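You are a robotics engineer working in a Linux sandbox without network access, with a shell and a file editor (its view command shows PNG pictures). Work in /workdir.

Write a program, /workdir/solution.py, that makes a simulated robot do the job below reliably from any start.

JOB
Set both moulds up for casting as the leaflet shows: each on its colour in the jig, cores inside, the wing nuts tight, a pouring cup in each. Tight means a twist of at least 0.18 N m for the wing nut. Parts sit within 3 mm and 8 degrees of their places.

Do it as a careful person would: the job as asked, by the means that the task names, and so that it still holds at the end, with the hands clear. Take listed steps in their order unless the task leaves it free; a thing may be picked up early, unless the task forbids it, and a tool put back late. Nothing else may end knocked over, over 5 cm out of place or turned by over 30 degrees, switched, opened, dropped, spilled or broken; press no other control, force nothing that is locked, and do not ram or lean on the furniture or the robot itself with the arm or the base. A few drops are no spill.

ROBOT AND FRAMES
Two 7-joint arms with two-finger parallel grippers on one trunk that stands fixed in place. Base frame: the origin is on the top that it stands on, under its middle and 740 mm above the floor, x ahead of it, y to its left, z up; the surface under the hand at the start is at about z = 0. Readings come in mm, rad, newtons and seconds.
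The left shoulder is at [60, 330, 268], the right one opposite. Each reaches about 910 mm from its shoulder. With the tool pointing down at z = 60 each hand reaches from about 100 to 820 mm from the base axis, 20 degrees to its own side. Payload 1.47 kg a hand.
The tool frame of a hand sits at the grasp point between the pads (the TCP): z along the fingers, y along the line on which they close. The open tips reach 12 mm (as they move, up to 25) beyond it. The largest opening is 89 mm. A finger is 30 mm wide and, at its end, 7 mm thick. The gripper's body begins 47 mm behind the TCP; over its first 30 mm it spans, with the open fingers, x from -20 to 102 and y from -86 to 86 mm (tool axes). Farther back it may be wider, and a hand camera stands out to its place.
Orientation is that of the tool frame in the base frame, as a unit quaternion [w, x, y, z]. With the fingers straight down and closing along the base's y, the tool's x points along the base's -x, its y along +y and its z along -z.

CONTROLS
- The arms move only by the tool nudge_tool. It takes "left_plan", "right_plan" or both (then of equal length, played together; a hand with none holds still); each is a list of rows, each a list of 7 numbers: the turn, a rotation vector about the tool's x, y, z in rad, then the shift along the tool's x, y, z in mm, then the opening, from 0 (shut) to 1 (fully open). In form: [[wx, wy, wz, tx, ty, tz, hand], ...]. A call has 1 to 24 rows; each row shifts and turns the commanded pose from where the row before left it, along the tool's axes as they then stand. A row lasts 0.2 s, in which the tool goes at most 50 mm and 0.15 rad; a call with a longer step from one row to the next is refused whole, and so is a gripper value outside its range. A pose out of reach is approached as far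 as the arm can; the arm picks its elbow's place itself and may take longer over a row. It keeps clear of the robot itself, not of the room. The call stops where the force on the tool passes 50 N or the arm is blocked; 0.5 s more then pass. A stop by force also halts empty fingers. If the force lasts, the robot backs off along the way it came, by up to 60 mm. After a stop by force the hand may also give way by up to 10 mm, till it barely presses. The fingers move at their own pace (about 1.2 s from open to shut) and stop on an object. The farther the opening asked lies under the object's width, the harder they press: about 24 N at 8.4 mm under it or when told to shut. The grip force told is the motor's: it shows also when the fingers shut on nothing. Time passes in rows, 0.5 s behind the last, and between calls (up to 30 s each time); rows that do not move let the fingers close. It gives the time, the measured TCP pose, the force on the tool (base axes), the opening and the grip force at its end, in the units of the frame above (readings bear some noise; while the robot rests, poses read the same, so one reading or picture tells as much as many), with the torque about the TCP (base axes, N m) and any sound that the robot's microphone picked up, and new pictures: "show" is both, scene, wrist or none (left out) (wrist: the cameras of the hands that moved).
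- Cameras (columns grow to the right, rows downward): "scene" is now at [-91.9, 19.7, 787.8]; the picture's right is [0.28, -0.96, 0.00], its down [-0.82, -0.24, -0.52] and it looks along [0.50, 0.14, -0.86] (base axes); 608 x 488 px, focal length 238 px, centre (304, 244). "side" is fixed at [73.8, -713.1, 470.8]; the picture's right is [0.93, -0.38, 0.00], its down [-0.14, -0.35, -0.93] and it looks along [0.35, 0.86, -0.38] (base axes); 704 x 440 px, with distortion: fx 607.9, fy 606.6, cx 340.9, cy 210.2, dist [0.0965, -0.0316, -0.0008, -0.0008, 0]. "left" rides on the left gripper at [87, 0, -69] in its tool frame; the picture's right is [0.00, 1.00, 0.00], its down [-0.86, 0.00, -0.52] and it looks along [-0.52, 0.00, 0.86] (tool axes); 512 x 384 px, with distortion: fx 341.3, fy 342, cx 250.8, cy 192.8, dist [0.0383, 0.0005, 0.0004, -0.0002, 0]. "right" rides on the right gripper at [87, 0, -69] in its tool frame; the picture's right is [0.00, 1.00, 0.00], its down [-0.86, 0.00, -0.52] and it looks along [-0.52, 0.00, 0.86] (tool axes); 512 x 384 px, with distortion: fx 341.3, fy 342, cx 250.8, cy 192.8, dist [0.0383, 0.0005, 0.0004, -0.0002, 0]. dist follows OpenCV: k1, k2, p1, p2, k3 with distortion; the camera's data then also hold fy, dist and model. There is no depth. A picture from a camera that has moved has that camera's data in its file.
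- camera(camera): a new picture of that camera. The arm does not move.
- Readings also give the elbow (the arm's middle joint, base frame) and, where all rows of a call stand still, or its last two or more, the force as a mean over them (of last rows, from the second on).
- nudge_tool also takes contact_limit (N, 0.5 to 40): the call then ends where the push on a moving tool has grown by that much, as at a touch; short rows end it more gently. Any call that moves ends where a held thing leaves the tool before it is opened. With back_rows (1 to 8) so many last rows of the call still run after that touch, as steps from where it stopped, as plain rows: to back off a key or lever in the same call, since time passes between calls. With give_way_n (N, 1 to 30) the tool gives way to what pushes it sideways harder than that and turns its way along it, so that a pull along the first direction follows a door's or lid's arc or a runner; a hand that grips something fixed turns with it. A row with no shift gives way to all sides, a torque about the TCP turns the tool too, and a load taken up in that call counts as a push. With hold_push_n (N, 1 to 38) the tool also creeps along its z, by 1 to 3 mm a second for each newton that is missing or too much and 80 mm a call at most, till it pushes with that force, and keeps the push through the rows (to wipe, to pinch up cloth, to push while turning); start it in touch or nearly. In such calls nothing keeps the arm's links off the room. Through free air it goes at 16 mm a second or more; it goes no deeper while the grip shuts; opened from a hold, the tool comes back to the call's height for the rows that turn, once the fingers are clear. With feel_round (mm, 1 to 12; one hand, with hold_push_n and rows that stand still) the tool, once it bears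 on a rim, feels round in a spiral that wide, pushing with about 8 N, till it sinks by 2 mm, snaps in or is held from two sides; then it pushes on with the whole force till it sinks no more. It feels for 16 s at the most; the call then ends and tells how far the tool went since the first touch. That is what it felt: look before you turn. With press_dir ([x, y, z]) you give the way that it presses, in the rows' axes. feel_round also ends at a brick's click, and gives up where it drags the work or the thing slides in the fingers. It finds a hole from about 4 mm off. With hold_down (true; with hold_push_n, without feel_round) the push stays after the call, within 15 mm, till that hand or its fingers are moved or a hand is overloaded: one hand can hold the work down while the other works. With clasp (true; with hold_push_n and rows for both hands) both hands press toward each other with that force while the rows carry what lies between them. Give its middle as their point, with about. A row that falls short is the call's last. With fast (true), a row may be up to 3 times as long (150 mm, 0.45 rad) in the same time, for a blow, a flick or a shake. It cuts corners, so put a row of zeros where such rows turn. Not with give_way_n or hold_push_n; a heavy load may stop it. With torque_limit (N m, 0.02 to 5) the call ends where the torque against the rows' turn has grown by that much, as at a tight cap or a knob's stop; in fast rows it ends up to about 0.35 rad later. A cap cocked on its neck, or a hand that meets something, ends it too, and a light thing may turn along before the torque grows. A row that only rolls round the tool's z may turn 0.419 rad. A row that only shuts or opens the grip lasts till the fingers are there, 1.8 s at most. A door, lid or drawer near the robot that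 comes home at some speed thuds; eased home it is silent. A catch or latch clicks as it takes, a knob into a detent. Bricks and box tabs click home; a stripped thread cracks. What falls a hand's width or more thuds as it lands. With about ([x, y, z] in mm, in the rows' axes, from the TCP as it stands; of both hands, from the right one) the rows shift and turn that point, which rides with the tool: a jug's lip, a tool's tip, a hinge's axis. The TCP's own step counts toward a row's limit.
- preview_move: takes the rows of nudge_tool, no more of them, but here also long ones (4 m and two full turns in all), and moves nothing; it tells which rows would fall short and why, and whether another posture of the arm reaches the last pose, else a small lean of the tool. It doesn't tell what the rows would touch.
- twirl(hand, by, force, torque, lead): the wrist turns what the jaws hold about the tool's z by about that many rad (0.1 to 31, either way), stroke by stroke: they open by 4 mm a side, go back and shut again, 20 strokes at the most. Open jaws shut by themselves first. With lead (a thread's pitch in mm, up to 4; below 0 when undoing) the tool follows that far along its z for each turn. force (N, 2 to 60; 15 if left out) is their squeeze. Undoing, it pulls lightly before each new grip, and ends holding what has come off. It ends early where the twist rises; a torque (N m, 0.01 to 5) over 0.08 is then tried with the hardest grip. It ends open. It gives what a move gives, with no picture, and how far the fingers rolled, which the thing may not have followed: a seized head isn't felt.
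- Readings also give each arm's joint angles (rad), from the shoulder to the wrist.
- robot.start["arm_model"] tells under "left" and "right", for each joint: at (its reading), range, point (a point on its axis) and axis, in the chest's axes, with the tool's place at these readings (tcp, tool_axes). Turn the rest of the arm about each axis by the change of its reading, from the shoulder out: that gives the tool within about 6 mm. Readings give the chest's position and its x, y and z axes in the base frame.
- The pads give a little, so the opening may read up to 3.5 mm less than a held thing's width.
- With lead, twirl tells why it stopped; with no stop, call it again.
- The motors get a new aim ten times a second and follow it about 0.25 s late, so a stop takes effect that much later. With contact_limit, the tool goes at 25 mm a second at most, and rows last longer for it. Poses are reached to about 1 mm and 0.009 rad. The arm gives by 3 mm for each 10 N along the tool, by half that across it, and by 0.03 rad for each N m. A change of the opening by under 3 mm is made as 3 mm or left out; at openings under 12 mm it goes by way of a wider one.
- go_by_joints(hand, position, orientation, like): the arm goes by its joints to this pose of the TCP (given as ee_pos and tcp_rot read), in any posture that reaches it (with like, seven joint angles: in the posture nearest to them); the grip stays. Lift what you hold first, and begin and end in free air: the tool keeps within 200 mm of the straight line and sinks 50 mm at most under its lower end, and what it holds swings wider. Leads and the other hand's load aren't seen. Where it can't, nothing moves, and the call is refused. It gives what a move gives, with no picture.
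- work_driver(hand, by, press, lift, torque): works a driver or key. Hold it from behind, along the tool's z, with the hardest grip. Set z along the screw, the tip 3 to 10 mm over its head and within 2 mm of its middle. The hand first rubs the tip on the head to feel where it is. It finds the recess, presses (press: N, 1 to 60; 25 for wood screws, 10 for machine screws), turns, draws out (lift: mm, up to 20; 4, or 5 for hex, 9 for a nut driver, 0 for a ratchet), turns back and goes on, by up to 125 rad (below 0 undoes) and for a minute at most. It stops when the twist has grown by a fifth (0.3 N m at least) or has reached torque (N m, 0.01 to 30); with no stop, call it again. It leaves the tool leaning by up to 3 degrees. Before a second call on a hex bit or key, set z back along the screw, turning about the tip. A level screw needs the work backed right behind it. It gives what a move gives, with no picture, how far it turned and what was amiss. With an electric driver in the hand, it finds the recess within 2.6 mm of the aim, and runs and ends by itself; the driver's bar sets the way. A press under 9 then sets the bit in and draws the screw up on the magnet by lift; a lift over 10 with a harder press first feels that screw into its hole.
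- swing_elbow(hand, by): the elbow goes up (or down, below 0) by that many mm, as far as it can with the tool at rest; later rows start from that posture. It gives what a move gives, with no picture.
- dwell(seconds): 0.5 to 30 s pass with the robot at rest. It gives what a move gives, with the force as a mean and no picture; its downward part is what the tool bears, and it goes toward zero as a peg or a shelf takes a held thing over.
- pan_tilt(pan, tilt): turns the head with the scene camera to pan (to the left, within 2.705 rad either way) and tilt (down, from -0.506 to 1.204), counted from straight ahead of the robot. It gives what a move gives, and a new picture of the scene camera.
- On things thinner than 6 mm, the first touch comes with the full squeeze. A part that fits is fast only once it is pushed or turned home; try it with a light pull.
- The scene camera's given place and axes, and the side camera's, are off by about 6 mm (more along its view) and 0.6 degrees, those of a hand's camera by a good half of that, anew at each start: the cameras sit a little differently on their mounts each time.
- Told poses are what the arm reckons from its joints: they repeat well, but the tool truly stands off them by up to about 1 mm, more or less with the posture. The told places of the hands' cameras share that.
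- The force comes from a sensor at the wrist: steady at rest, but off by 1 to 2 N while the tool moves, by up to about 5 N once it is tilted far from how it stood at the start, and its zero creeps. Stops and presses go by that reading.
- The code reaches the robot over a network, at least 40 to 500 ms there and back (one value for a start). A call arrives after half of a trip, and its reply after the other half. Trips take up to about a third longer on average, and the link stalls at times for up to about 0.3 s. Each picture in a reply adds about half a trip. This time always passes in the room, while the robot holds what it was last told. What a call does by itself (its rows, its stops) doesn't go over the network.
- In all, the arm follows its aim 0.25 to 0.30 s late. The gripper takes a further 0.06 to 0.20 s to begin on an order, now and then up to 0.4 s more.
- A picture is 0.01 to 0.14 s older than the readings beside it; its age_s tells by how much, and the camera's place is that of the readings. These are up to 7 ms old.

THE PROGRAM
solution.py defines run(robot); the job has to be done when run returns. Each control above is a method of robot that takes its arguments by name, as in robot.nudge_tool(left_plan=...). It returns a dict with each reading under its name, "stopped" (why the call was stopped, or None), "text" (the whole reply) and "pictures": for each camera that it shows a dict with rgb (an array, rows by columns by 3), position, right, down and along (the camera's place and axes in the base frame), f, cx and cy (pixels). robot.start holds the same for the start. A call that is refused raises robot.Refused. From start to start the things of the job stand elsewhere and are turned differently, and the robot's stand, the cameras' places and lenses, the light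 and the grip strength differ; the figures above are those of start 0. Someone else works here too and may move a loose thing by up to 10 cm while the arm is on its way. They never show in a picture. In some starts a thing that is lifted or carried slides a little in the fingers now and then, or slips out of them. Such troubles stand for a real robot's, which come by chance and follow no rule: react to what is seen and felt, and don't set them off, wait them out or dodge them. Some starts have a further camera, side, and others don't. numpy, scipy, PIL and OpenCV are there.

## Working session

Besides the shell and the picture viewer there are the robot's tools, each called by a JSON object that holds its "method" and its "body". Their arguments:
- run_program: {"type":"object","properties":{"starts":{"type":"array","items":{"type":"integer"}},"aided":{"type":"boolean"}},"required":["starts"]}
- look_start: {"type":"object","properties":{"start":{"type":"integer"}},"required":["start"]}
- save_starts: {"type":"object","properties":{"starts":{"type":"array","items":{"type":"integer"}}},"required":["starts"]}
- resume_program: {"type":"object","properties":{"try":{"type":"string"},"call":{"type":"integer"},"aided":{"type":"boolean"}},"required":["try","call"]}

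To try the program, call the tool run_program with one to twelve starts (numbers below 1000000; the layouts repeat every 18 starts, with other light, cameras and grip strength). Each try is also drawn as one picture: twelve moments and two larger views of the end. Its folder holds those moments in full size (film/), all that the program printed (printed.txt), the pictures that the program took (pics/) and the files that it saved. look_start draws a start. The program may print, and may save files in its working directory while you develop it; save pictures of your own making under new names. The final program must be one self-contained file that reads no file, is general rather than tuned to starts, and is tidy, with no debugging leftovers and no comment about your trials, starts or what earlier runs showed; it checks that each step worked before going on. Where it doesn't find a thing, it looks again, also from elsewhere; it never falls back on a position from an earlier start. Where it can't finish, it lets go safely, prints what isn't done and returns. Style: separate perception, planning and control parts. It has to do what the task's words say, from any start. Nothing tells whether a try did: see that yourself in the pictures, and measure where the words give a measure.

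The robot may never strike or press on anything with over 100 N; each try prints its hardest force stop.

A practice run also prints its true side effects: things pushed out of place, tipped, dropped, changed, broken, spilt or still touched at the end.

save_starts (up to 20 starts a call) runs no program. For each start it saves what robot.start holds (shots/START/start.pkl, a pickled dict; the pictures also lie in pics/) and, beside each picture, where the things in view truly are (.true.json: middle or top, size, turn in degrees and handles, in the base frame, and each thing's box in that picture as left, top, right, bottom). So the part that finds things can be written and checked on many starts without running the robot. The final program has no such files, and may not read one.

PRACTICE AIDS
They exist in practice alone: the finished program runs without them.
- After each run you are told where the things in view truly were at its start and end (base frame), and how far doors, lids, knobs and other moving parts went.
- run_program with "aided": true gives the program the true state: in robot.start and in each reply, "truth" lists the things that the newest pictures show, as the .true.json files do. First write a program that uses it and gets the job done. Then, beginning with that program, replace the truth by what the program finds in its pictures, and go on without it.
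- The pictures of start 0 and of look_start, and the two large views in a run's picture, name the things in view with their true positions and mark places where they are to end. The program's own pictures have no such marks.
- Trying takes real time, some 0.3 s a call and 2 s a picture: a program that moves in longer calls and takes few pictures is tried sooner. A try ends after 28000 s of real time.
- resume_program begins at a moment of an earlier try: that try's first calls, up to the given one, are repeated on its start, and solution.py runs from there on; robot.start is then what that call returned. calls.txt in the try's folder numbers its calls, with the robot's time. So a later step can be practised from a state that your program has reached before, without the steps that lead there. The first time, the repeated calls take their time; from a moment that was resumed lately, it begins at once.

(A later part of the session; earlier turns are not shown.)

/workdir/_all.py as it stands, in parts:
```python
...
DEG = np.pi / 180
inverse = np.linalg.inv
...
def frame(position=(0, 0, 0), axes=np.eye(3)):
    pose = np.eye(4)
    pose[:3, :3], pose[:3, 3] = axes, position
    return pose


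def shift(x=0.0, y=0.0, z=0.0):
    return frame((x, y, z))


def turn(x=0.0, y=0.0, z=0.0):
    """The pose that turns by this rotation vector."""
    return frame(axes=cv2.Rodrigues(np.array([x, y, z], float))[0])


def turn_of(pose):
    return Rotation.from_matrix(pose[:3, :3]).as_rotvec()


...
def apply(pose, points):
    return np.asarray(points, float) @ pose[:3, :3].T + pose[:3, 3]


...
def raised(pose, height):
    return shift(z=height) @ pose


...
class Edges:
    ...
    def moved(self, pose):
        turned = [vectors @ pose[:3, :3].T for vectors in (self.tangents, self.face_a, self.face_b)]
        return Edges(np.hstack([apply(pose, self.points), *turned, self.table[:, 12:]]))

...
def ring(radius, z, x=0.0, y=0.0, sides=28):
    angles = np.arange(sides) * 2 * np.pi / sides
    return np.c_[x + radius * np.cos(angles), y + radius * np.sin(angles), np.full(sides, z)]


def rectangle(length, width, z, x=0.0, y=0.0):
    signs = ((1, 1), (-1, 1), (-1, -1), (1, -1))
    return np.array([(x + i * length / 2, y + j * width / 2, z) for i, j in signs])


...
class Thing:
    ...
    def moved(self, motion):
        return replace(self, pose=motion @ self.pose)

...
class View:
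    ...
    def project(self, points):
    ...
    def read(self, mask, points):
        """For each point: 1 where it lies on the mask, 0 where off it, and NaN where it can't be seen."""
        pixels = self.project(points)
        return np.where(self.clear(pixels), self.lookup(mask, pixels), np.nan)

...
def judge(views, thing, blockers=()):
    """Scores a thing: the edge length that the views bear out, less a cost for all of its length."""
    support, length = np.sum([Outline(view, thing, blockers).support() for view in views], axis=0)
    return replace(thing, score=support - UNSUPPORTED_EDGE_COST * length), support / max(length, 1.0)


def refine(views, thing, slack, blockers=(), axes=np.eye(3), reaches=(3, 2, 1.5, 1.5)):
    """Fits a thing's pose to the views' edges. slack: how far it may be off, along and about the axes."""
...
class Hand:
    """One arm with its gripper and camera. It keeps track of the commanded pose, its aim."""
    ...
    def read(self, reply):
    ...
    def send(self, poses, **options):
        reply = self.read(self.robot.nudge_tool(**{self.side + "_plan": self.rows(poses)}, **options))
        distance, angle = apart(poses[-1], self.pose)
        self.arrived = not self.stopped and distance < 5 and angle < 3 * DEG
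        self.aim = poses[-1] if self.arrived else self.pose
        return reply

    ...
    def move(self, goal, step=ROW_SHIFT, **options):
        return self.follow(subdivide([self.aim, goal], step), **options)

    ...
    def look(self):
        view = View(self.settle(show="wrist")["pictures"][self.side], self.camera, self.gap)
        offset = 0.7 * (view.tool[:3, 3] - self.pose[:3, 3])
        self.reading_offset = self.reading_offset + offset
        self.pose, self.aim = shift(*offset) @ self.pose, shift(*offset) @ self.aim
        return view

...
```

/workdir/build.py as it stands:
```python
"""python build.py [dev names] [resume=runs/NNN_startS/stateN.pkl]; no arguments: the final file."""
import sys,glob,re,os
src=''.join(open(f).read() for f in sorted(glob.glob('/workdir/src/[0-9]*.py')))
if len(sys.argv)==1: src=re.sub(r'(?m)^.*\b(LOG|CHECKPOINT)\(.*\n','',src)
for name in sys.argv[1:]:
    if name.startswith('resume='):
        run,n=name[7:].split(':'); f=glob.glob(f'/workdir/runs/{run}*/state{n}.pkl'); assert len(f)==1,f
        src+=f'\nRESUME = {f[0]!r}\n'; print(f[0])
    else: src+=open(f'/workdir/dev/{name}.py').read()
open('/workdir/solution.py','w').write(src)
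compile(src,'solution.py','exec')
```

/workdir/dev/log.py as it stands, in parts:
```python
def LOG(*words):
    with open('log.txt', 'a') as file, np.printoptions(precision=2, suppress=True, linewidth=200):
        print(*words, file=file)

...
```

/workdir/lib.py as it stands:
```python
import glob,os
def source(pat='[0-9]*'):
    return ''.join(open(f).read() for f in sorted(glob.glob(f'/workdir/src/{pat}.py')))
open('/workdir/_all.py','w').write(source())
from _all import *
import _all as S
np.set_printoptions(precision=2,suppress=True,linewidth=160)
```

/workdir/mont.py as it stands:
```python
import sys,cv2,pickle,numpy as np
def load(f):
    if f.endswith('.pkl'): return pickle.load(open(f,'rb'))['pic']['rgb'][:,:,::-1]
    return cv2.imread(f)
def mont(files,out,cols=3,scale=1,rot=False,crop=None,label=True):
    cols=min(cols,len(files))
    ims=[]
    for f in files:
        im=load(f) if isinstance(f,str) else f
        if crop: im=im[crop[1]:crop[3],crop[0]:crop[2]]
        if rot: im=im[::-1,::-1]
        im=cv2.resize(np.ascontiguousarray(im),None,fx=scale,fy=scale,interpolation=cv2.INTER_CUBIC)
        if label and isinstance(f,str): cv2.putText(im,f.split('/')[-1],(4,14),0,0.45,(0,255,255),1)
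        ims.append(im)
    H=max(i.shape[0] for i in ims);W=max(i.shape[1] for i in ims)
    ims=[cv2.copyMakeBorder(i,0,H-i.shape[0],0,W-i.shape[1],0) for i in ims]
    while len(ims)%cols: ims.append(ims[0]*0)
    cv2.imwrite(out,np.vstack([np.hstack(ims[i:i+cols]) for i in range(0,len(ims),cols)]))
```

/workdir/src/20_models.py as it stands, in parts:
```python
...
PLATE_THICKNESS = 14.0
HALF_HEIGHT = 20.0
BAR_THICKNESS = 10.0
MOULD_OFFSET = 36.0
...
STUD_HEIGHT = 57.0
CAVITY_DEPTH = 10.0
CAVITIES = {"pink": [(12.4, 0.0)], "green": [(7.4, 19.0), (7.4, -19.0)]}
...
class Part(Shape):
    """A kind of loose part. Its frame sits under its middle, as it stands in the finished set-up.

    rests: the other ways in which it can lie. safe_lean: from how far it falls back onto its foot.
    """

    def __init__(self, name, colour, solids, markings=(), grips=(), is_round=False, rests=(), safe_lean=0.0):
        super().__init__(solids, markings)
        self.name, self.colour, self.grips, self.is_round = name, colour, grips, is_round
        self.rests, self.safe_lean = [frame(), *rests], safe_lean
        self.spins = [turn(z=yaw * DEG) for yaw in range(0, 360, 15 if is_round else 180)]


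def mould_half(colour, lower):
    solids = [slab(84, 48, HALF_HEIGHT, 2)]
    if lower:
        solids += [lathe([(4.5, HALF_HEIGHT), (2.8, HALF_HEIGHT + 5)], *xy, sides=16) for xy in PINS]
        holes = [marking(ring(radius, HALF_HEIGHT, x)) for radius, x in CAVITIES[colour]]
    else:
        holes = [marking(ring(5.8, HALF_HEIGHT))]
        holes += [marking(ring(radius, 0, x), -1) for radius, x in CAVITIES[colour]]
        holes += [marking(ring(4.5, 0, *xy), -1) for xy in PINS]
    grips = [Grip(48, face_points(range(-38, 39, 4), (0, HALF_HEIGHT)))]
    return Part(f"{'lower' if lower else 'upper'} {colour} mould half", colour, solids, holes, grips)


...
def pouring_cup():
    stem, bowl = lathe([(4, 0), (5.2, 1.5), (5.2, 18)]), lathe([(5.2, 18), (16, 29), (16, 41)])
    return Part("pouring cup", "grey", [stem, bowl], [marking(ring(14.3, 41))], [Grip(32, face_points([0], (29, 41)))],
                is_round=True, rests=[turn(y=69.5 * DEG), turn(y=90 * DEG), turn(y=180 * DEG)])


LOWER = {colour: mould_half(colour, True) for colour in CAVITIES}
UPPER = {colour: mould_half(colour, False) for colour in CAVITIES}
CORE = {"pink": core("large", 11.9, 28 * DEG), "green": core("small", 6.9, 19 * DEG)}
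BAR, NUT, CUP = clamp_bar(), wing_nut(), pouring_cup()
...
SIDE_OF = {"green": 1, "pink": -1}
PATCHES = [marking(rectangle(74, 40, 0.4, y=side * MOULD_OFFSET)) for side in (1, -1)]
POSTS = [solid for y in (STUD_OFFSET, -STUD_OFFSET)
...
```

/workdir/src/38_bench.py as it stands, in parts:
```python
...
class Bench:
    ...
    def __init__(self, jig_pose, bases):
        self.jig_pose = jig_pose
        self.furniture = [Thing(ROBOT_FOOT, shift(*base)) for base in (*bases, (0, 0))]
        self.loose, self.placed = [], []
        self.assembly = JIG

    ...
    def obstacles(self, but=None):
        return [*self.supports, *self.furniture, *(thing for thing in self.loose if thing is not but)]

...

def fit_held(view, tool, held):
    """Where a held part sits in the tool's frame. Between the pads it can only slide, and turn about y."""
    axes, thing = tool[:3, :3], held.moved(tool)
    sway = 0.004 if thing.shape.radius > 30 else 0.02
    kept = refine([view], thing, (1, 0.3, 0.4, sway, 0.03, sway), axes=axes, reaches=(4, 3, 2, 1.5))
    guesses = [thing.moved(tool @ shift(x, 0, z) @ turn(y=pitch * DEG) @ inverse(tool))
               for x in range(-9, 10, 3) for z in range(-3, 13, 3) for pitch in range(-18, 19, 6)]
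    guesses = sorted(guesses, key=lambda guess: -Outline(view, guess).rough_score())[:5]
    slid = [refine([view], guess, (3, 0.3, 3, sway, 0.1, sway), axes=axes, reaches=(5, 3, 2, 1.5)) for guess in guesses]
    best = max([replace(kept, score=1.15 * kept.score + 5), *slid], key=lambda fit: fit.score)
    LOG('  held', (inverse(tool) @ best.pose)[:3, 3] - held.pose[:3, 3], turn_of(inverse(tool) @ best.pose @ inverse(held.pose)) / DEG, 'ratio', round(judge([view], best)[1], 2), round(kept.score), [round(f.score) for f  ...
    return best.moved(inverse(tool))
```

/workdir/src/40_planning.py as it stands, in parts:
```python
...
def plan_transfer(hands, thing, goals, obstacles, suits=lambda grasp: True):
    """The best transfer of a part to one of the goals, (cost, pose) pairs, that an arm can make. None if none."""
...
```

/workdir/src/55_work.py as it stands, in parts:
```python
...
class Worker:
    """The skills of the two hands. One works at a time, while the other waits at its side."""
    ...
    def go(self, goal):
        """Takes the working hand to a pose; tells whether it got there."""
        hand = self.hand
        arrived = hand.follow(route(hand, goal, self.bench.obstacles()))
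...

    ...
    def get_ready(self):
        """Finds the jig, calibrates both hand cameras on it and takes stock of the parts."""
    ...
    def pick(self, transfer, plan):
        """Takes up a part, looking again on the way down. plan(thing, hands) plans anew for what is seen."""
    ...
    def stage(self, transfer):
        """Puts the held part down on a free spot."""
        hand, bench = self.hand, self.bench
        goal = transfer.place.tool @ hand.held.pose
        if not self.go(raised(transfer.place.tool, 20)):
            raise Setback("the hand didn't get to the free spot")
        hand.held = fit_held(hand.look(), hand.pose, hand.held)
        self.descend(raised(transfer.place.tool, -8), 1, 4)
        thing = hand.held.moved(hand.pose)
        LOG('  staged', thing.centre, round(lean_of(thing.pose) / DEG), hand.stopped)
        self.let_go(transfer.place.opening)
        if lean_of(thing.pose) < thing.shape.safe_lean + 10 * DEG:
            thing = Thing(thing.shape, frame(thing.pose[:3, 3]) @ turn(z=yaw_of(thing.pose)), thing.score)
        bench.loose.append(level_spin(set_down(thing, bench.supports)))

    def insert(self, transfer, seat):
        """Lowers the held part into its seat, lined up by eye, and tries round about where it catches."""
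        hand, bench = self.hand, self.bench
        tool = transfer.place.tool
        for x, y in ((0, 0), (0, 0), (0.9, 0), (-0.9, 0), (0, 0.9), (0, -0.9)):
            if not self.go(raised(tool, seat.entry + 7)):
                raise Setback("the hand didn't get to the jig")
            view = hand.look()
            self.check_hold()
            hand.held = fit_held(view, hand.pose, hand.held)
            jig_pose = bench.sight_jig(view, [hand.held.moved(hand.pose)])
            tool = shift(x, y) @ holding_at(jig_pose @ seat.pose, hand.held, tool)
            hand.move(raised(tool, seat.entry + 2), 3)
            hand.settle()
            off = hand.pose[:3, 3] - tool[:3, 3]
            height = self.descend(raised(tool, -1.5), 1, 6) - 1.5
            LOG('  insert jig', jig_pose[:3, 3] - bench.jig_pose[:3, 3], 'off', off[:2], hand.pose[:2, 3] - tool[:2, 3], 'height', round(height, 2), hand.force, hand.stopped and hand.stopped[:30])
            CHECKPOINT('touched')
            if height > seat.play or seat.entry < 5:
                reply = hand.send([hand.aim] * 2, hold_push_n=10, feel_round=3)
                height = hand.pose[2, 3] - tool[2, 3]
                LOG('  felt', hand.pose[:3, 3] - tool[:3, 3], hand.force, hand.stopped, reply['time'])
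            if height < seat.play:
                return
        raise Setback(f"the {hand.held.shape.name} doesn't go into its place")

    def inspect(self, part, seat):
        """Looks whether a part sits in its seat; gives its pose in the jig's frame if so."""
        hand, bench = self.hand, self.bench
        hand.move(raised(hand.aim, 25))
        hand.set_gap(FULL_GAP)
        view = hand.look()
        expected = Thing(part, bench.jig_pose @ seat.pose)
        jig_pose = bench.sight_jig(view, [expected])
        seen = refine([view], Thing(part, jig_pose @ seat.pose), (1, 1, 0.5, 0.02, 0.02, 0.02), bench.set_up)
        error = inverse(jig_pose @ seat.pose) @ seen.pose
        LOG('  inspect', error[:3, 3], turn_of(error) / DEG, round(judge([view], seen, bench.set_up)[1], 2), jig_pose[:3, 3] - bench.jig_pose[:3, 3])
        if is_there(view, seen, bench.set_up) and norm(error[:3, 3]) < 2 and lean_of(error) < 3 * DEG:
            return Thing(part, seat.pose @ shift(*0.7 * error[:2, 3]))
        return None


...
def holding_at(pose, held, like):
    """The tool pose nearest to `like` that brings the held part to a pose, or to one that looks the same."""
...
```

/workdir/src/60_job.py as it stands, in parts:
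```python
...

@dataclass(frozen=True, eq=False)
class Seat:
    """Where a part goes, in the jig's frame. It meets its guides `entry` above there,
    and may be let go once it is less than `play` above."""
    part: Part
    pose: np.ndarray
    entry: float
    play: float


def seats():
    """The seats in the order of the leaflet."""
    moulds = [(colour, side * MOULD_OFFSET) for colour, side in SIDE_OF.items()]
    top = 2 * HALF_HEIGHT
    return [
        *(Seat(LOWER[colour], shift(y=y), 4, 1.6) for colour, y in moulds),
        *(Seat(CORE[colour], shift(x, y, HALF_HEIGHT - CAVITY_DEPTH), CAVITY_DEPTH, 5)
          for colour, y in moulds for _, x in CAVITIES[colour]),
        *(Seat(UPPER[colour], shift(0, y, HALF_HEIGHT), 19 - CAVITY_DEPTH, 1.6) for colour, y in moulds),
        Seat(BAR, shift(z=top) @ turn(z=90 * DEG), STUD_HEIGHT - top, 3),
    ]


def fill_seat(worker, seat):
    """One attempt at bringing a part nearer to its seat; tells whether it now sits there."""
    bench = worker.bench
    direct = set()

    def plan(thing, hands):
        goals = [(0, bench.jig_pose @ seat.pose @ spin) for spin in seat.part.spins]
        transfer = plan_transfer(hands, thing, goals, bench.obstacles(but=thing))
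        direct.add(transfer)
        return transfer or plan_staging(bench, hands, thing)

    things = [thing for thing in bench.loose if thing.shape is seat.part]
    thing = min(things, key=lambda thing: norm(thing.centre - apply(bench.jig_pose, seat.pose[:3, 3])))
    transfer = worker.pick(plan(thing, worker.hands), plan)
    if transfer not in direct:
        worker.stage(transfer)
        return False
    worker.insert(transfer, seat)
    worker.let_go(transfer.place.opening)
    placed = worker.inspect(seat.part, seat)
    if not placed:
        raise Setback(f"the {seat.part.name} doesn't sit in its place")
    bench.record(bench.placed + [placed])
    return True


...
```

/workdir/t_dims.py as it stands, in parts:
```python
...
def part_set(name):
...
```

{"method": "run_program", "body": {"starts": [3]}}

```text
start 3: the program ran to its end; ended at 618 s after 186 calls; force stops 0; side effects: none; picture: runs/014_start3/film.png
truly, at the start (base frame, mm): lower green mould half middle [248.0, 277.0, 22.0], turned -107.0 degrees; upper green mould half middle [209.0, 392.0, 19.0], turned 28.0 degrees; small brass core middle [426.0, 120.0, 19.0], turned -21.0 degrees; small brass core middle [457.0, 89.0, 19.0], turned -29.0 degrees; lower pink mould half middle [285.0, -55.0, 22.0], turned -90.0 degrees; upper pink mould half middle [285.0, -145.0, 19.0], turned -90.0 degrees; large brass core middle [414.0, -89.0, 19.0], turned 96.0 degrees; clamp bar middle [462.0, 285.0, 14.0], turned -107.0 degrees; pouring cup middle [499.0, 425.0, 30.0], turned -152.0 degrees; pouring cup middle [298.0, -210.0, 30.0], turned 136.0 degrees; wing nut middle [289.0, 438.0, 20.0], turned -141.0 degrees; wing nut middle [371.0, -247.0, 20.0],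 turned -154.0 degrees; casting leaflet middle [630.0, 120.0, 133.0], turned -90.0 degrees; casting jig middle [320.0, 120.0, 44.0], turned -90.0 degrees; black project board middle [345.0, 120.0, 11.0], turned -90.0 degrees
truly, at the end (base frame, mm): lower green mould half middle [319.0, 157.0, 36.0], turned -90.0 degrees; upper green mould half middle [209.0, 392.0, 19.0], turned 28.0 degrees; small brass core middle [365.0, 319.0, 19.0], turned -16.0 degrees; small brass core middle [445.0, 60.0, 19.0], turned -39.0 degrees; lower pink mould half middle [319.0, 84.0, 36.0], turned -90.0 degrees; upper pink mould half middle [285.0, -145.0, 19.0], turned -90.0 degrees; large brass core middle [414.0, -89.0, 19.0], turned 96.0 degrees; clamp bar middle [462.0, 285.0, 14.0], turned -107.0 degrees; pouring cup middle [499.0, 425.0, 30.0], turned -152.0 degrees; pouring cup middle [298.0, -210.0, 30.0], turned 136.0 degrees; wing nut middle [289.0, 438.0, 20.0], turned -141.0 degrees; wing nut middle [371.0, -247.0, 20.0], turned -154.0 degrees; black project board middle [345.0, 120.0, 11.0], turned -90.0 degrees; casting jig middle [319.0, 120.0, 44.0], turned -90.0 degrees; casting leaflet middle [630.0, 120.0, 133.0], turned -90.0 degrees
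```

```bash
cd /workdir; cat > lg <<'E'
#!/bin/bash
# lg RUNPREFIX [width]
for d in /workdir/runs/$1*; do echo "== $(basename $d)"; grep -v '^  look' $d/log.txt | cut -c1-${2:-190}; cat $d/printed.txt | tail -8; done
E
chmod +x lg; ./lg 014
```

```text
== 014_start3
stock [('lower pink mould half', [285.0, -55.0, 22.0], 898), ('upper pink mould half', [285.0, -145.0, 19.0], 625), ('lower green mould half', [248.0, 275.0, 22.0], 664), ('upper green mould
@63 t=110 SEAT lower green mould half
  confirm lower green mould half [247.92 275.81  20.75] moved [-0.27  0.37 -0.8 ] lean 0 ratio 0.74 col 0.99 [409, 409]
  confirm lower green mould half [247.91 275.87  20.77] moved [-0.01  0.07  0.02] lean 0 ratio 0.74 col 0.99 [906, 906]
  pick left [247.91 275.86  40.65] pitch 0 w 48 open 66 57.0 head 179 214 cost 0.2 0.5 1.2
  gripped 46.4 err [-0.07  0.19 -0.36] [-0.6  0.1  0. ]
  held [-1.46  0.26  1.23] [ 0.11 -1.   -0.05] ratio 0.66 405 [404, 30, 404, 77, 58]
  insert jig [-0.12  0.33 -0.27] off [-0.1  -0.39] [-0.5  -0.49] height 1.26 [-1.4  0.6 -0.1] stopped in row 8 (left hand): 
@84 t=162 touched
  felt [-2.6   0.71 -1.64] [10.2 -2.3  4.6] None 179.2
  inspect [-0.27  0.43  0.4 ] [ 0.07  0.07 -0.17] 0.76 [-0.73  0.2  -0.21]
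@90 t=185 SEAT lower pink mould half
  confirm lower pink mould half [285.23 -56.06  20.63] moved [ 0.13 -1.22 -0.92] lean 0 ratio 0.81 col 0.99 [434, 434]
  confirm lower pink mould half [285.21 -56.1   20.68] moved [-0.03 -0.04  0.05] lean 0 ratio 0.8 col 0.99 [998, 998]
  pick left [285.21 -56.1   40.56] pitch 0 w 48 open 66 57.0 head 240 224 cost 0.2 0.6 1.3
  gripped 46.8 err [ 0.37  0.04 -0.81] [-0.2 -0.3 -0.1]
  held [-1.4   0.2   1.46] [ 0.1  -1.03 -0.15] ratio 0.67 402 [398, 398, 112, 57, 117]
  insert jig [-0.7   0.44 -0.29] off [-0.28 -0.5 ] [-0.18  0.2 ] height 1.01 [-1.1  0.6 -0.2] stopped in row 8 (left hand): 
@108 t=208 touched
  felt [-1.48  1.   -1.69] [ -2.  -12.5   5.4] None 225.2
  inspect [-0.12 -0.24  0.18] [ 0.02 -0.01  0.44] 0.77 [-0.69  0.75 -0.41]
@114 t=231 SEAT small brass core
  confirm small brass core [426.33 119.23  17.72] moved [ 0.53 -1.22 -0.83] lean 0 ratio 0.96 col 0.57 [82, 82, 70, 69]
  confirm small brass core [426.28 119.16  17.73] moved [-0.05 -0.07  0.01] lean 0 ratio 0.96 col 0.67 [179, 179, 169, 169]
  pick left [426.28 119.16  38.2 ] pitch 0 w 13.8 open 31.8 22.8 head 205 182 cost 0.0 0.1 0.0
  gripped 14.0 err [0.61 0.21 0.22] [-0.3  0.4 -0.3]
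  held [ 0.31  0.28 -0.66] [-0.13 -1.08 -0.04] ratio 0.71 60 [65, 66, 66, 66, 61]
  staged [365.53 318.22  18.55] 1 stopped in row 23 (left hand): the force on the tool changed by as much as was asked; the commanded pose now lies on the row's line, as far along as the too
  confirm small brass core [457.28  88.07  17.72] moved [ 0.37 -1.5  -0.83] lean 0 ratio 0.97 col 0.88 [84, 84, 71, 72]
  confirm small brass core [457.1   88.12  17.73] moved [-0.19  0.05  0.01] lean 0 ratio 0.97 col 0.68 [187, 193, 170, 171]
  pick left [457.09  88.12  38.2 ] pitch 0 w 13.8 open 31.8 22.8 head 200 185 cost 0.0 0.1 0.0
  gripped 14.0 err [ 0.33 -0.06 -0.3 ] [-0.1  0.3 -0.8]
  held [ 0.55  0.13 -0.46] [-0.06 -0.05 -0.  ] ratio 0.66 54 [58, 59, 59, 58, 58]
  staged [445.27  58.3   17.59] 0 stopped in row 23 (left hand): the force on the tool changed by as much as was asked; the commanded pose now lies on the row's line, as far along as the too
  confirm small brass core [445.34  58.44  17.72] moved [0.14 0.14 0.  ] lean 0 ratio 0.97 col 0.94 [83, 83, 69, 69]
  confirm small brass core [445.31  58.45  17.73] moved [-0.03  0.01  0.01] lean 0 ratio 0.97 col 0.91 [183, 183, 167, 167]
  pick left [445.31  58.45  38.19] pitch 0 w 13.8 open 31.8 22.8 head 178 181 cost 0.0 0.0 0.0
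  gripped 13.7 err [-0.01 -0.5  -0.2 ] [-0.3  0.4 -0.7]
  held [-0.04  0.1  -0.41] [ 0.12 -0.48  0.  ] ratio 0.68 56 [58, 59, 58, 58, 57]
  staged [445.34  98.47  18.32] 1 stopped in row 22 (left hand): the force on the tool changed by as much as was asked; the commanded pose now lies on the row's line, as far along as the too
  confirm small brass core [445.32  98.86  17.72] moved [0.03 0.29 0.  ] lean 0 ratio 0.94 col 0.93 [79, 79, 69, 67]
  confirm small brass core [445.26  98.82  17.73] moved [-0.07 -0.04  0.01] lean 0 ratio 0.96 col 0.91 [185, 185, 176, 176]
  pick left [445.26  98.83  38.2 ] pitch 0 w 13.8 open 31.8 22.8 head 179 185 cost 0.0 0.0 0.0
  gripped 13.7 err [0.52 0.43 0.29] [ 0.   0.  -0.9]
  held [ 0.37  0.07 -0.45] [-0.48 -0.49  0.01] ratio 0.72 61 [66, 66, 66, 65, 65]
  staged [445.48  58.47  18.15] 1 stopped in row 24 (left hand): the force on the tool changed by as much as was asked; the commanded pose now lies on the row's line, as far along as the too
```

```bash
cd /workdir; cat > t_cav.py <<'E'
from t_dims import *
ims=[]
for name,col in (('lower pink mould half','pink'),('lower green mould half','green')):
    vs,pose,_=part_set(name)
    v=vs[0]; r,x=CAVITIES[col][0]
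    c=v.project(apply(pose,(x,0,15))).astype(int); k=6
    im=cv2.resize(np.clip(v.rgb[...,::-1]*1.5,0,255).astype(np.uint8),None,fx=k,fy=k,interpolation=cv2.INTER_CUBIC)
    for z,colr in ((20,(0,0,255)),(12,(0,255,255)),(10,(255,255,0)),(8,(255,0,0))):
        for p in v.project(apply(pose,ring(r,z,x,sides=24))): cv2.circle(im,tuple(((p+0.5)*k-0.5).round().astype(int)),1,colr,-1)
    ims.append(im[(c[1]-45)*k:(c[1]+45)*k,(c[0]-45)*k:(c[0]+45)*k])
mont(ims,'m1.png')
E
rm -f m1.png; python t_cav.py
cat > dev/grip.py <<'E'

def run(robot):
    w = Worker(robot); w.get_ready(); bench = w.bench
    thing = [t for t in bench.loose if t.shape is LOWER['green']][0]
    def plan(thing, hands):
        return plan_transfer(hands, thing, [(0, bench.jig_pose @ shift(0, 36) @ s) for s in thing.shape.spins], bench.obstacles(but=thing))
    old = Hand.set_gap
    def sg(self, gap):
        if gap == 0: self.look()
        old(self, gap)
        if gap == 0: self.look(); self.look()
    Hand.set_gap = sg
    w.pick(plan(thing, w.hands), plan)
    w.hand.look(); w.hand.move(raised(w.hand.aim, 40)); w.hand.look()
    w.hand.robot.dwell(seconds=10); w.hand.look()
E
python build.py log grip resume=014:63
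```

```text
lower pink mould half right free z 8.94833182521782 board 8.959521995540499
lower green mould half left free z 8.543212756049373 board 7.997075455637674
/workdir/runs/014_start3/state63.pkl
```

View /workdir/m1.png

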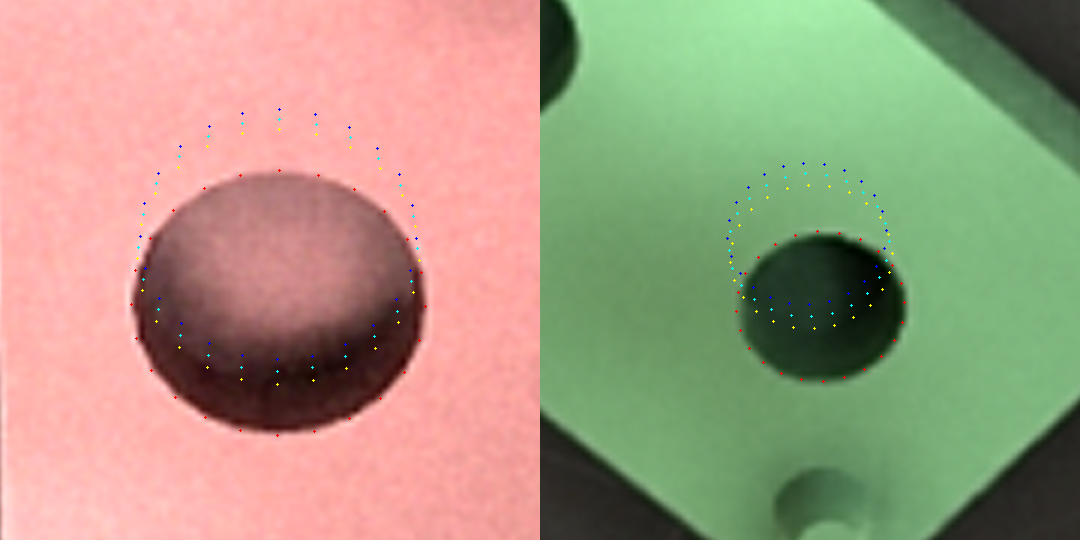

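{"method": "resume_program", "body": {"try": "014_start3", "call": 63}}

```text
start 3: the program ran to its end; ended at 147 s after 24 calls; force stops 0; side effects: mould green low is still touched; picture: runs/015_start3/film.png
truly, at the start (base frame, mm): lower green mould half middle [248.0, 277.0, 22.0], turned -107.0 degrees; upper green mould half middle [209.0, 392.0, 19.0], turned 28.0 degrees; small brass core middle [426.0, 120.0, 19.0], turned -21.0 degrees; small brass core middle [457.0, 89.0, 19.0], turned -29.0 degrees; lower pink mould half middle [285.0, -55.0, 22.0], turned -90.0 degrees; upper pink mould half middle [285.0, -145.0, 19.0], turned -90.0 degrees; large brass core middle [414.0, -89.0, 19.0], turned 96.0 degrees; clamp bar middle [462.0, 285.0, 14.0], turned -107.0 degrees; pouring cup middle [499.0, 425.0, 30.0], turned -152.0 degrees; pouring cup middle [298.0, -210.0, 30.0], turned 136.0 degrees; wing nut middle [289.0, 438.0, 20.0], turned -141.0 degrees; wing nut middle [371.0, -247.0, 20.0], turned -154.0 degrees; casting leaflet middle [630.0, 120.0, 133.0], turned -90.0 degrees; casting jig middle [320.0, 120.0, 44.0], turned -90.0 degrees; black project board middle [345.0, 120.0, 11.0], turned -90.0 degrees
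truly, at the end (base frame, mm): lower green mould half middle [247.0, 277.0, 76.0], turned -107.0 degrees; upper green mould half middle [209.0, 392.0, 19.0], turned 28.0 degrees; small brass core middle [426.0, 120.0, 19.0], turned -21.0 degrees; small brass core middle [457.0, 89.0, 19.0], turned -29.0 degrees; lower pink mould half middle [285.0, -55.0, 22.0], turned -90.0 degrees; upper pink mould half middle [285.0, -145.0, 19.0], turned -90.0 degrees; large brass core middle [414.0, -89.0, 19.0], turned 96.0 degrees; clamp bar middle [462.0, 285.0, 14.0], turned -107.0 degrees; pouring cup middle [499.0, 425.0, 30.0], turned -152.0 degrees; pouring cup middle [298.0, -210.0, 30.0], turned 136.0 degrees; wing nut middle [289.0, 438.0, 20.0], turned -141.0 degrees; wing nut middle [371.0, -247.0, 20.0], turned -154.0 degrees; casting jig middle [320.0, 120.0, 44.0], turned -90.0 degrees; black project board middle [345.0, 120.0, 11.0], turned -90.0 degrees; casting leaflet middle [630.0, 120.0, 133.0], turned -90.0 degrees
```

```bash
cd /workdir; ./lg 015; cat > t_close.py <<'E'
from replay import *
t=None;T=None
for n in range(28,35):
    v,b,h,d=look('015',n)
    if n<=29: t=[t for t in b.loose if t.shape is LOWER['green']][0]
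    elif h: t=h.moved(v.tool)
    f=refine([v],t,(5,5,5,.03,.03,.05),reaches=(5,4,3,2,1.5,1.5))
    print(n,'gap',d['gap'],'tool',v.tool[:3,3],'free',f.pose[:3,3],turn_of(f.pose@inverse(t.pose))/DEG,'in tool',(inverse(v.tool)@f.pose)[:3,3],turn_of(inverse(v.tool)@f.pose@turn(y=np.pi))/DEG)
E
python t_close.py; R=runs/015_start3; rm -f m1.png; python -c "
from mont import *
mont(['$R/look%03d.pkl'%n for n in (29,30,32)],'m1.png',cols=3,crop=(130,60,390,384),scale=1.5)"
```

```text
== 015_start3
  confirm lower green mould half [248.11 275.81  20.73] moved [-0.07  0.37 -0.82] lean 0 ratio 0.74 col 0.99 [409, 409]
  confirm lower green mould half [248.08 275.84  20.76] moved [-0.03  0.03  0.03] lean 0 ratio 0.74 col 0.99 [917, 917]
  pick left [248.09 275.83  40.64] pitch 0 w 48 open 66 57.0 head 179 214 cost 0.2 0.5 1.2
  gripped 46.4 err [ 0.03 -0.12 -0.4 ] [-0.3  0.2 -0.2]
28 gap 65.9 tool [248.15 275.74  62.53] free [248.04 275.89   8.25] [ 0.12  0.06 -0.01] in tool [-0.26  0.04 54.28] [-0.05 -0.19  0.06]
29 gap 65.9 tool [248.27 275.93  40.8 ] free [248.01 275.87   8.53] [-0.12  0.13 -0.01] in tool [-0.31  0.21 32.27] [-0.27 -0.24  0.05]
30 gap 46.4 tool [248.09 275.93  40.98] free [246.01 276.35   6.88] [0.39 1.21 0.08] in tool [-2.21  0.3  34.09] [-0.11 -1.44 -0.03]
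31 gap 46.4 tool [248.16 275.93  41.05] free [246.04 276.42   6.94] [0.48 1.24 0.01] in tool [-2.24  0.27 34.11] [-0.06 -1.45 -0.01]
32 gap 46.4 tool [247.69 275.69  56.1 ] free [245.78 276.25  22.07] [ 0.52  1.26 -0.14] in tool [-2.07  0.14 34.02] [ 0.13 -1.34  0.14]
33 gap 46.4 tool [247.29 275.7   95.9 ] free [245.42 276.19  61.93] [ 0.42  1.26 -0.09] in tool [-2.02  0.18 33.97] [ 0.03 -1.31  0.09]
34 gap 46.4 tool [247.4  275.7   95.89] free [245.52 276.18  61.92] [ 0.36  1.27 -0.09] in tool [-2.02  0.19 33.97] [-0.03 -1.31  0.09]
```

View /workdir/m1.png

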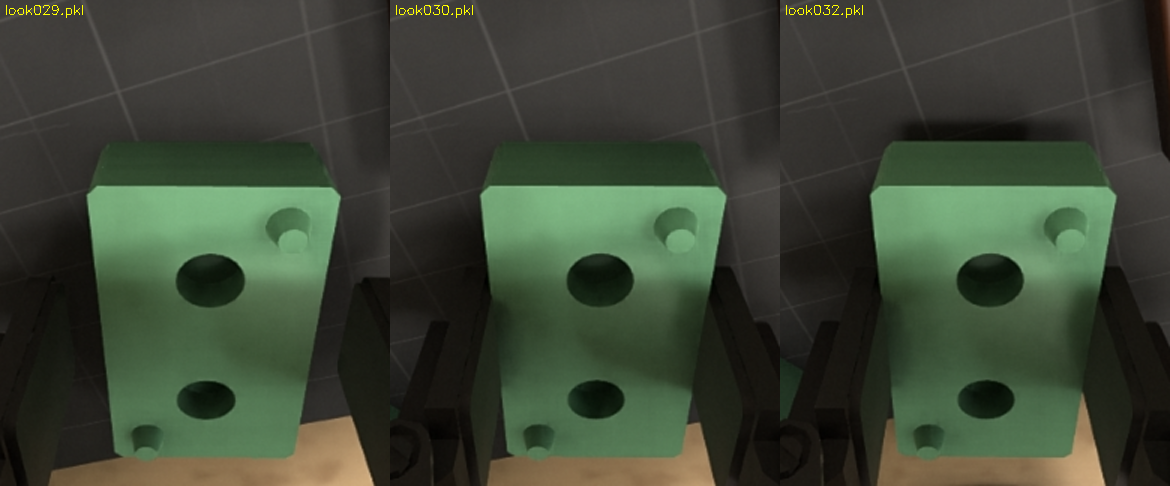

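```bash
cd /workdir; python - <<'E'
s=open('src/20_models.py').read()
s=s.replace("HALF_HEIGHT = 20.0\n","PATCH_THICKNESS = 0.4\nHALF_HEIGHT = 20.0\n").replace("rectangle(74, 40, 0.4,","rectangle(74, 40, PATCH_THICKNESS,")
s=s.replace("""    rests: the other ways in which it can lie. safe_lean: from how far it falls back onto its foot.
""","""    rests: the other ways in which it can lie. safe_lean: from how far it falls back onto its foot.
    is_soft: whether a grip squashes it.
""")
s=s.replace("""    def __init__(self, name, colour, solids, markings=(), grips=(), is_round=False, rests=(), safe_lean=0.0):
        super().__init__(solids, markings)
        self.name, self.colour, self.grips, self.is_round = name, colour, grips, is_round
""","""    def __init__(self, name, colour, solids, markings=(), grips=(), rests=(), safe_lean=0.0,
                 is_round=False, is_soft=False):
        super().__init__(solids, markings)
        self.name, self.colour, self.grips, self.is_round, self.is_soft = name, colour, grips, is_round, is_soft
""")
s=s.replace('mould half", colour, solids, holes, grips)','mould half", colour, solids, holes, grips, is_soft=True)')
s=s.replace("is_round=True, rests=[turn(y=69.5","is_round=True, is_soft=True, rests=[turn(y=69.5")
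open('src/20_models.py','w').write(s)
s=open('src/38_bench.py').read()
s=s.replace('''def fit_held(view, tool, held):
    """Where a held part sits in the tool's frame. Between the pads it can only slide, and turn about y."""
    axes, thing = tool[:3, :3], held.moved(tool)
''','''def fit_held(view, tool, held, gap):
    """Where a held part sits in the tool's frame. Between the pads it can only slide, and turn about y."""
    squash = np.diag([1, min(1, (gap + 0.15) / held.shape.grips[0].width) if held.shape.is_soft else 1, 1, 1])
    axes, thing = tool[:3, :3], held.moved(tool @ squash)
''')
s=s.replace("""    LOG('  held', (inverse(tool) @ best.pose)[:3, 3] - held.pose[:3, 3], turn_of(inverse(tool) @ best.pose @ inverse(held.pose)) / DEG, 'ratio', round(judge([view], best)[1], 2), round(kept.score), [round(f.score) for f in slid])
    return best.moved(inverse(tool))
""","""    fitted = replace(best, pose=tool_motion(inverse(tool) @ best.pose @ inverse(squash @ held.pose)) @ held.pose)
    LOG('  held', fitted.pose[:3, 3] - held.pose[:3, 3], turn_of(fitted.pose @ inverse(held.pose)) / DEG, 'ratio', round(judge([view], best)[1], 2), round(kept.score), [round(f.score) for f in slid])
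    return fitted
""").replace("tool_motion(inverse(tool) @ best.pose @ inverse(squash @ held.pose)) @ held.pose","inverse(tool) @ best.pose @ inverse(squash @ held.pose) @ held.pose")
open('src/38_bench.py','w').write(s)
s=open('src/55_work.py').read()
s=s.replace("fit_held(hand.look(), hand.pose, hand.held)","fit_held(hand.look(), hand.pose, hand.held, hand.gap)").replace("fit_held(view, hand.pose, hand.held)","fit_held(view, hand.pose, hand.held, hand.gap)")
s=s.replace("holding_at(jig_pose @ seat.pose, hand.held, tool)","holding_at(jig_pose @ seat.release, hand.held, tool)")
s=s.replace("""            if height > seat.play or seat.entry < 5:
                reply = hand.send([hand.aim] * 2, hold_push_n=10, feel_round=3)
                height = hand.pose[2, 3] - tool[2, 3]
                LOG('  felt', hand.pose[:3, 3] - tool[:3, 3], hand.force, hand.stopped, reply['time'])
""","")
open('src/55_work.py','w').write(s)
s=open('src/60_job.py').read()
a=s.index('@dataclass'); b=s.index('def fill_seat')
s=s[:a]+'''@dataclass(frozen=True, eq=False)
class Seat:
    """Where a part goes, in the jig's frame. It is let go `drop` above there, or at most `play` higher,
    and meets its guides `entry` before it is let go."""
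    part: Part
    pose: np.ndarray
    entry: float
    play: float
    drop: float = 0.0

    @property
    def release(self):
        return raised(self.pose, self.drop)


def seats():
    """The seats in the order of the leaflet."""
    moulds = [(colour, side * MOULD_OFFSET) for colour, side in SIDE_OF.items()]
    parting = PATCH_THICKNESS + HALF_HEIGHT
    top = parting + HALF_HEIGHT
    return [
        *(Seat(LOWER[colour], shift(0, y, PATCH_THICKNESS), 4, 1.2) for colour, y in moulds),
        *(Seat(CORE[colour], shift(x, y, parting - CAVITY_DEPTH), CAVITY_DEPTH - 3, 2.5, 3)
          for colour, y in moulds for _, x in CAVITIES[colour]),
        *(Seat(UPPER[colour], shift(0, y, parting), 19 - CAVITY_DEPTH, 1.6) for colour, y in moulds),
        Seat(BAR, shift(z=top) @ turn(z=90 * DEG), STUD_HEIGHT - top, 3),
    ]


'''+s[b:]
s=s.replace("bench.jig_pose @ seat.pose @ spin","bench.jig_pose @ seat.release @ spin")
open('src/60_job.py','w').write(s)
E
python build.py log resume=014:63
```

```text
/workdir/runs/014_start3/state63.pkl
```

{"method": "resume_program", "body": {"try": "014_start3", "call": 63}}

```text
start 3: the program ran to its end; ended at 218 s after 78 calls; force stops 0; side effects: none; picture: runs/016_start3/film.png
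truly, at the start (base frame, mm): lower green mould half middle [248.0, 277.0, 22.0], turned -107.0 degrees; upper green mould half middle [209.0, 392.0, 19.0], turned 28.0 degrees; small brass core middle [426.0, 120.0, 19.0], turned -21.0 degrees; small brass core middle [457.0, 89.0, 19.0], turned -29.0 degrees; lower pink mould half middle [285.0, -55.0, 22.0], turned -90.0 degrees; upper pink mould half middle [285.0, -145.0, 19.0], turned -90.0 degrees; large brass core middle [414.0, -89.0, 19.0], turned 96.0 degrees; clamp bar middle [462.0, 285.0, 14.0], turned -107.0 degrees; pouring cup middle [499.0, 425.0, 30.0], turned -152.0 degrees; pouring cup middle [298.0, -210.0, 30.0], turned 136.0 degrees; wing nut middle [289.0, 438.0, 20.0], turned -141.0 degrees; wing nut middle [371.0, -247.0, 20.0], turned -154.0 degrees; casting leaflet middle [630.0, 120.0, 133.0], turned -90.0 degrees; casting jig middle [320.0, 120.0, 44.0], turned -90.0 degrees; black project board middle [345.0, 120.0, 11.0], turned -90.0 degrees
truly, at the end (base frame, mm): lower green mould half middle [320.0, 156.0, 36.0], turned -90.0 degrees; upper green mould half middle [209.0, 392.0, 19.0], turned 28.0 degrees; small brass core middle [339.0, 156.0, 45.0], turned -42.0 degrees; small brass core middle [457.0, 89.0, 19.0], turned -29.0 degrees; lower pink mould half middle [320.0, 84.0, 36.0], turned -90.0 degrees; upper pink mould half middle [285.0, -145.0, 19.0], turned -90.0 degrees; large brass core middle [414.0, -89.0, 19.0], turned 96.0 degrees; clamp bar middle [462.0, 285.0, 14.0], turned -107.0 degrees; pouring cup middle [499.0, 425.0, 30.0], turned -152.0 degrees; pouring cup middle [298.0, -210.0, 30.0], turned 136.0 degrees; wing nut middle [289.0, 438.0,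 20.0], turned -141.0 degrees; wing nut middle [371.0, -247.0, 20.0], turned -154.0 degrees; casting jig middle [320.0, 120.0, 44.0], turned -90.0 degrees; black project board middle [345.0, 120.0, 11.0], turned -90.0 degrees; casting leaflet middle [630.0, 120.0, 133.0], turned -90.0 degrees
```

```bash
cd /workdir; ./lg 016 150
```

```text
== 016_start3
@63 t=110 SEAT lower green mould half
  confirm lower green mould half [248.21 275.84  20.73] moved [ 0.02  0.4  -0.82] lean 0 ratio 0.75 col 0.99 [418, 418]
  confirm lower green mould half [248.1  275.86  20.74] moved [-0.11  0.02  0.  ] lean 0 ratio 0.75 col 0.99 [917, 917]
  pick left [248.1  275.86  40.62] pitch 0 w 48 open 66 57.0 head 179 214 cost 0.2 0.5 1.1
  gripped 46.8 err [-0.11  0.01 -0.56] [-1.  -0.1  0.2]
  held [-0.14  0.18 -0.28] [-0.   -0.08  0.08] ratio 0.8 556 [556, 554, 43, 556, 70]
  insert jig [-0.21  0.19 -0.07] off [ 0.51 -0.44] [ 0.31 -0.04] height -0.14 [-0.4  0.6  0. ] stopped in row 8 (left hand): 
@84 t=139 touched
  inspect [ 0.06  0.1  -0.02] [ 0.06 -0.07  0.13] 0.75 [-0.17  0.24 -0.37]
@89 t=145 SEAT lower pink mould half
  confirm lower pink mould half [285.35 -55.99  20.63] moved [ 0.24 -1.15 -0.92] lean 0 ratio 0.82 col 0.99 [452, 452]
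  confirm lower pink mould half [285.34 -56.05  20.59] moved [-0.01 -0.06 -0.04] lean 0 ratio 0.8 col 0.99 [997, 997]
  pick left [285.34 -56.05  40.48] pitch 0 w 48 open 66 57.0 head 240 224 cost 0.2 0.6 1.2
  gripped 46.4 err [-0.92  0.09 -0.4 ] [-0.3  0.5  0.1]
  held [-1.02  0.07 -0.24] [ 0.21 -0.07  0.  ] ratio 0.8 533 [532, 532, 532, 65, 533]
  insert jig [-0.26  0.27 -0.42] off [ 0.32 -0.76] [-0.08 -0.06] height 0.41 [-0.3  0.5  0.3] stopped in row 8 (left hand): 
@107 t=168 touched
  inspect [-0.01  0.01  0.02] [ 0.1  -0.03  0.09] 0.76 [-0.22  0.39 -0.65]
@112 t=174 SEAT small brass core
  confirm small brass core [426.16 119.19  17.72] moved [ 0.36 -1.26 -0.83] lean 0 ratio 0.97 col 0.58 [85, 84, 71, 68]
  confirm small brass core [426.03 119.19  17.74] moved [-0.13  0.01  0.01] lean 0 ratio 0.93 col 0.66 [175, 180, 169, 170]
  pick left [426.03 119.19  42.7 ] pitch 0 w 13.8 open 31.8 22.8 head 202 182 cost 1.4 0.1 0.9
  gripped 14.0 err [ 0.31  0.35 -0.15] [-0.1 -0.3  0.1]
  held [ 0.08 -0.07 -0.8 ] [ 0.89 -0.72 -0.  ] ratio 0.71 60 [66, 66, 66, 64, 66]
  insert jig [-0.06  0.35 -0.29] off [ 0.54 -0.29] [ 0.54 -0.29] height 5.58 [-0.2 -0.2 -0.3] stopped in row 7 (left hand): 
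@131 t=206 touched
  held [ 0.34 -0.13 -0.52] [ 0.1  -0.19 -0.06] ratio 0.73 64 [66, 66, 65, 66, 66]
  insert jig [-0.04  0.34 -0.28] off [-0.2  0.1] [ 0.4 -0. ] height -0.18 [-1.5  1.3  4.5] None
@136 t=212 touched
  inspect [-1.07  0.18  0.45] [-0.51 -0.15  0.  ] 0.94 [-0.12  0.24 -0.55]
SETBACK the small brass core doesn't sit in its place
```

```bash
cd /workdir; sed -i 's/CAVITY_DEPTH = 10.0/CAVITY_DEPTH = 8.0/' src/20_models.py; sed -i 's/CAVITY_DEPTH - 3, 2.5, 3)/CAVITY_DEPTH - 1, 2, 1)/' src/60_job.py; sed -i 's/self.descend(raised(tool, -1.5), 1, 6) - 1.5/self.descend(raised(tool, -2), 1, 9) - 2/; s/(1, 1, 0.5, 0.02, 0.02, 0.02), bench.set_up/(1, 1, 1, 0.02, 0.02, 0.02), bench.set_up/; s/, hand.force, hand.stopped and hand.stopped\[:30\])/, hand.force, bool(hand.stopped))/' src/55_work.py; python build.py log resume=016:112
```

```text
/workdir/runs/016_start3/state112.pkl
```

{"method": "resume_program", "body": {"try": "016_start3", "call": 112}}

```text
start 3: the program ran to its end; ended at 214 s after 23 calls; force stops 0; side effects: none; picture: runs/017_start3/film.png
truly, at the start (base frame, mm): lower green mould half middle [248.0, 277.0, 22.0], turned -107.0 degrees; upper green mould half middle [209.0, 392.0, 19.0], turned 28.0 degrees; small brass core middle [426.0, 120.0, 19.0], turned -21.0 degrees; small brass core middle [457.0, 89.0, 19.0], turned -29.0 degrees; lower pink mould half middle [285.0, -55.0, 22.0], turned -90.0 degrees; upper pink mould half middle [285.0, -145.0, 19.0], turned -90.0 degrees; large brass core middle [414.0, -89.0, 19.0], turned 96.0 degrees; clamp bar middle [462.0, 285.0, 14.0], turned -107.0 degrees; pouring cup middle [499.0, 425.0, 30.0], turned -152.0 degrees; pouring cup middle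 [298.0, -210.0, 30.0], turned 136.0 degrees; wing nut middle [289.0, 438.0, 20.0], turned -141.0 degrees; wing nut middle [371.0, -247.0, 20.0], turned -154.0 degrees; casting leaflet middle [630.0, 120.0, 133.0], turned -90.0 degrees; casting jig middle [320.0, 120.0, 44.0], turned -90.0 degrees; black project board middle [345.0, 120.0, 11.0], turned -90.0 degrees
truly, at the end (base frame, mm): lower green mould half middle [320.0, 156.0, 36.0], turned -90.0 degrees; upper green mould half middle [209.0, 392.0, 19.0], turned 28.0 degrees; small brass core middle [339.0, 156.0, 45.0], turned -51.0 degrees; small brass core middle [457.0, 89.0, 19.0], turned -29.0 degrees; lower pink mould half middle [320.0, 84.0, 36.0], turned -90.0 degrees; upper pink mould half middle [285.0, -145.0, 19.0], turned -90.0 degrees; large brass core middle [414.0, -89.0, 19.0], turned 96.0 degrees; clamp bar middle [462.0, 285.0, 14.0], turned -107.0 degrees; pouring cup middle [499.0, 425.0, 30.0], turned -152.0 degrees; pouring cup middle [298.0, -210.0, 30.0], turned 136.0 degrees; wing nut middle [289.0, 438.0, 20.0], turned -141.0 degrees; wing nut middle [371.0, -247.0, 20.0], turned -154.0 degrees; casting jig middle [320.0, 120.0, 44.0], turned -90.0 degrees; black project board middle [345.0, 120.0, 11.0], turned -90.0 degrees; casting leaflet middle [630.0, 120.0, 133.0], turned -90.0 degrees
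```

```bash
cd /workdir; ./lg 017 150 | grep -v confirm
```

```text
== 017_start3
@112 t=174 SEAT small brass core
  pick left [425.92 119.01  42.71] pitch 0 w 13.8 open 31.8 22.8 head 210 182 cost 1.4 0.1 0.9
  gripped 14.0 err [0.13 0.08 0.13] [-0.4  0.1  0.1]
  held [ 0.35  0.21 -0.63] [-0.37 -1.03  0.08] ratio 0.7 60 [64, 63, 62, 63, 64]
  insert jig [-0.15  0.24 -0.5 ] off [0.31 0.09] [ 0.11 -0.11] height -0.64 [-0.8 -0.1  2.3] False
@130 t=207 touched
  inspect [ 0.84 -0.18  1.14] [ 0.16 -0.11 -0.05] 1.0 [-0.05  0.11 -0.25]
SETBACK the small brass core doesn't sit in its place
```

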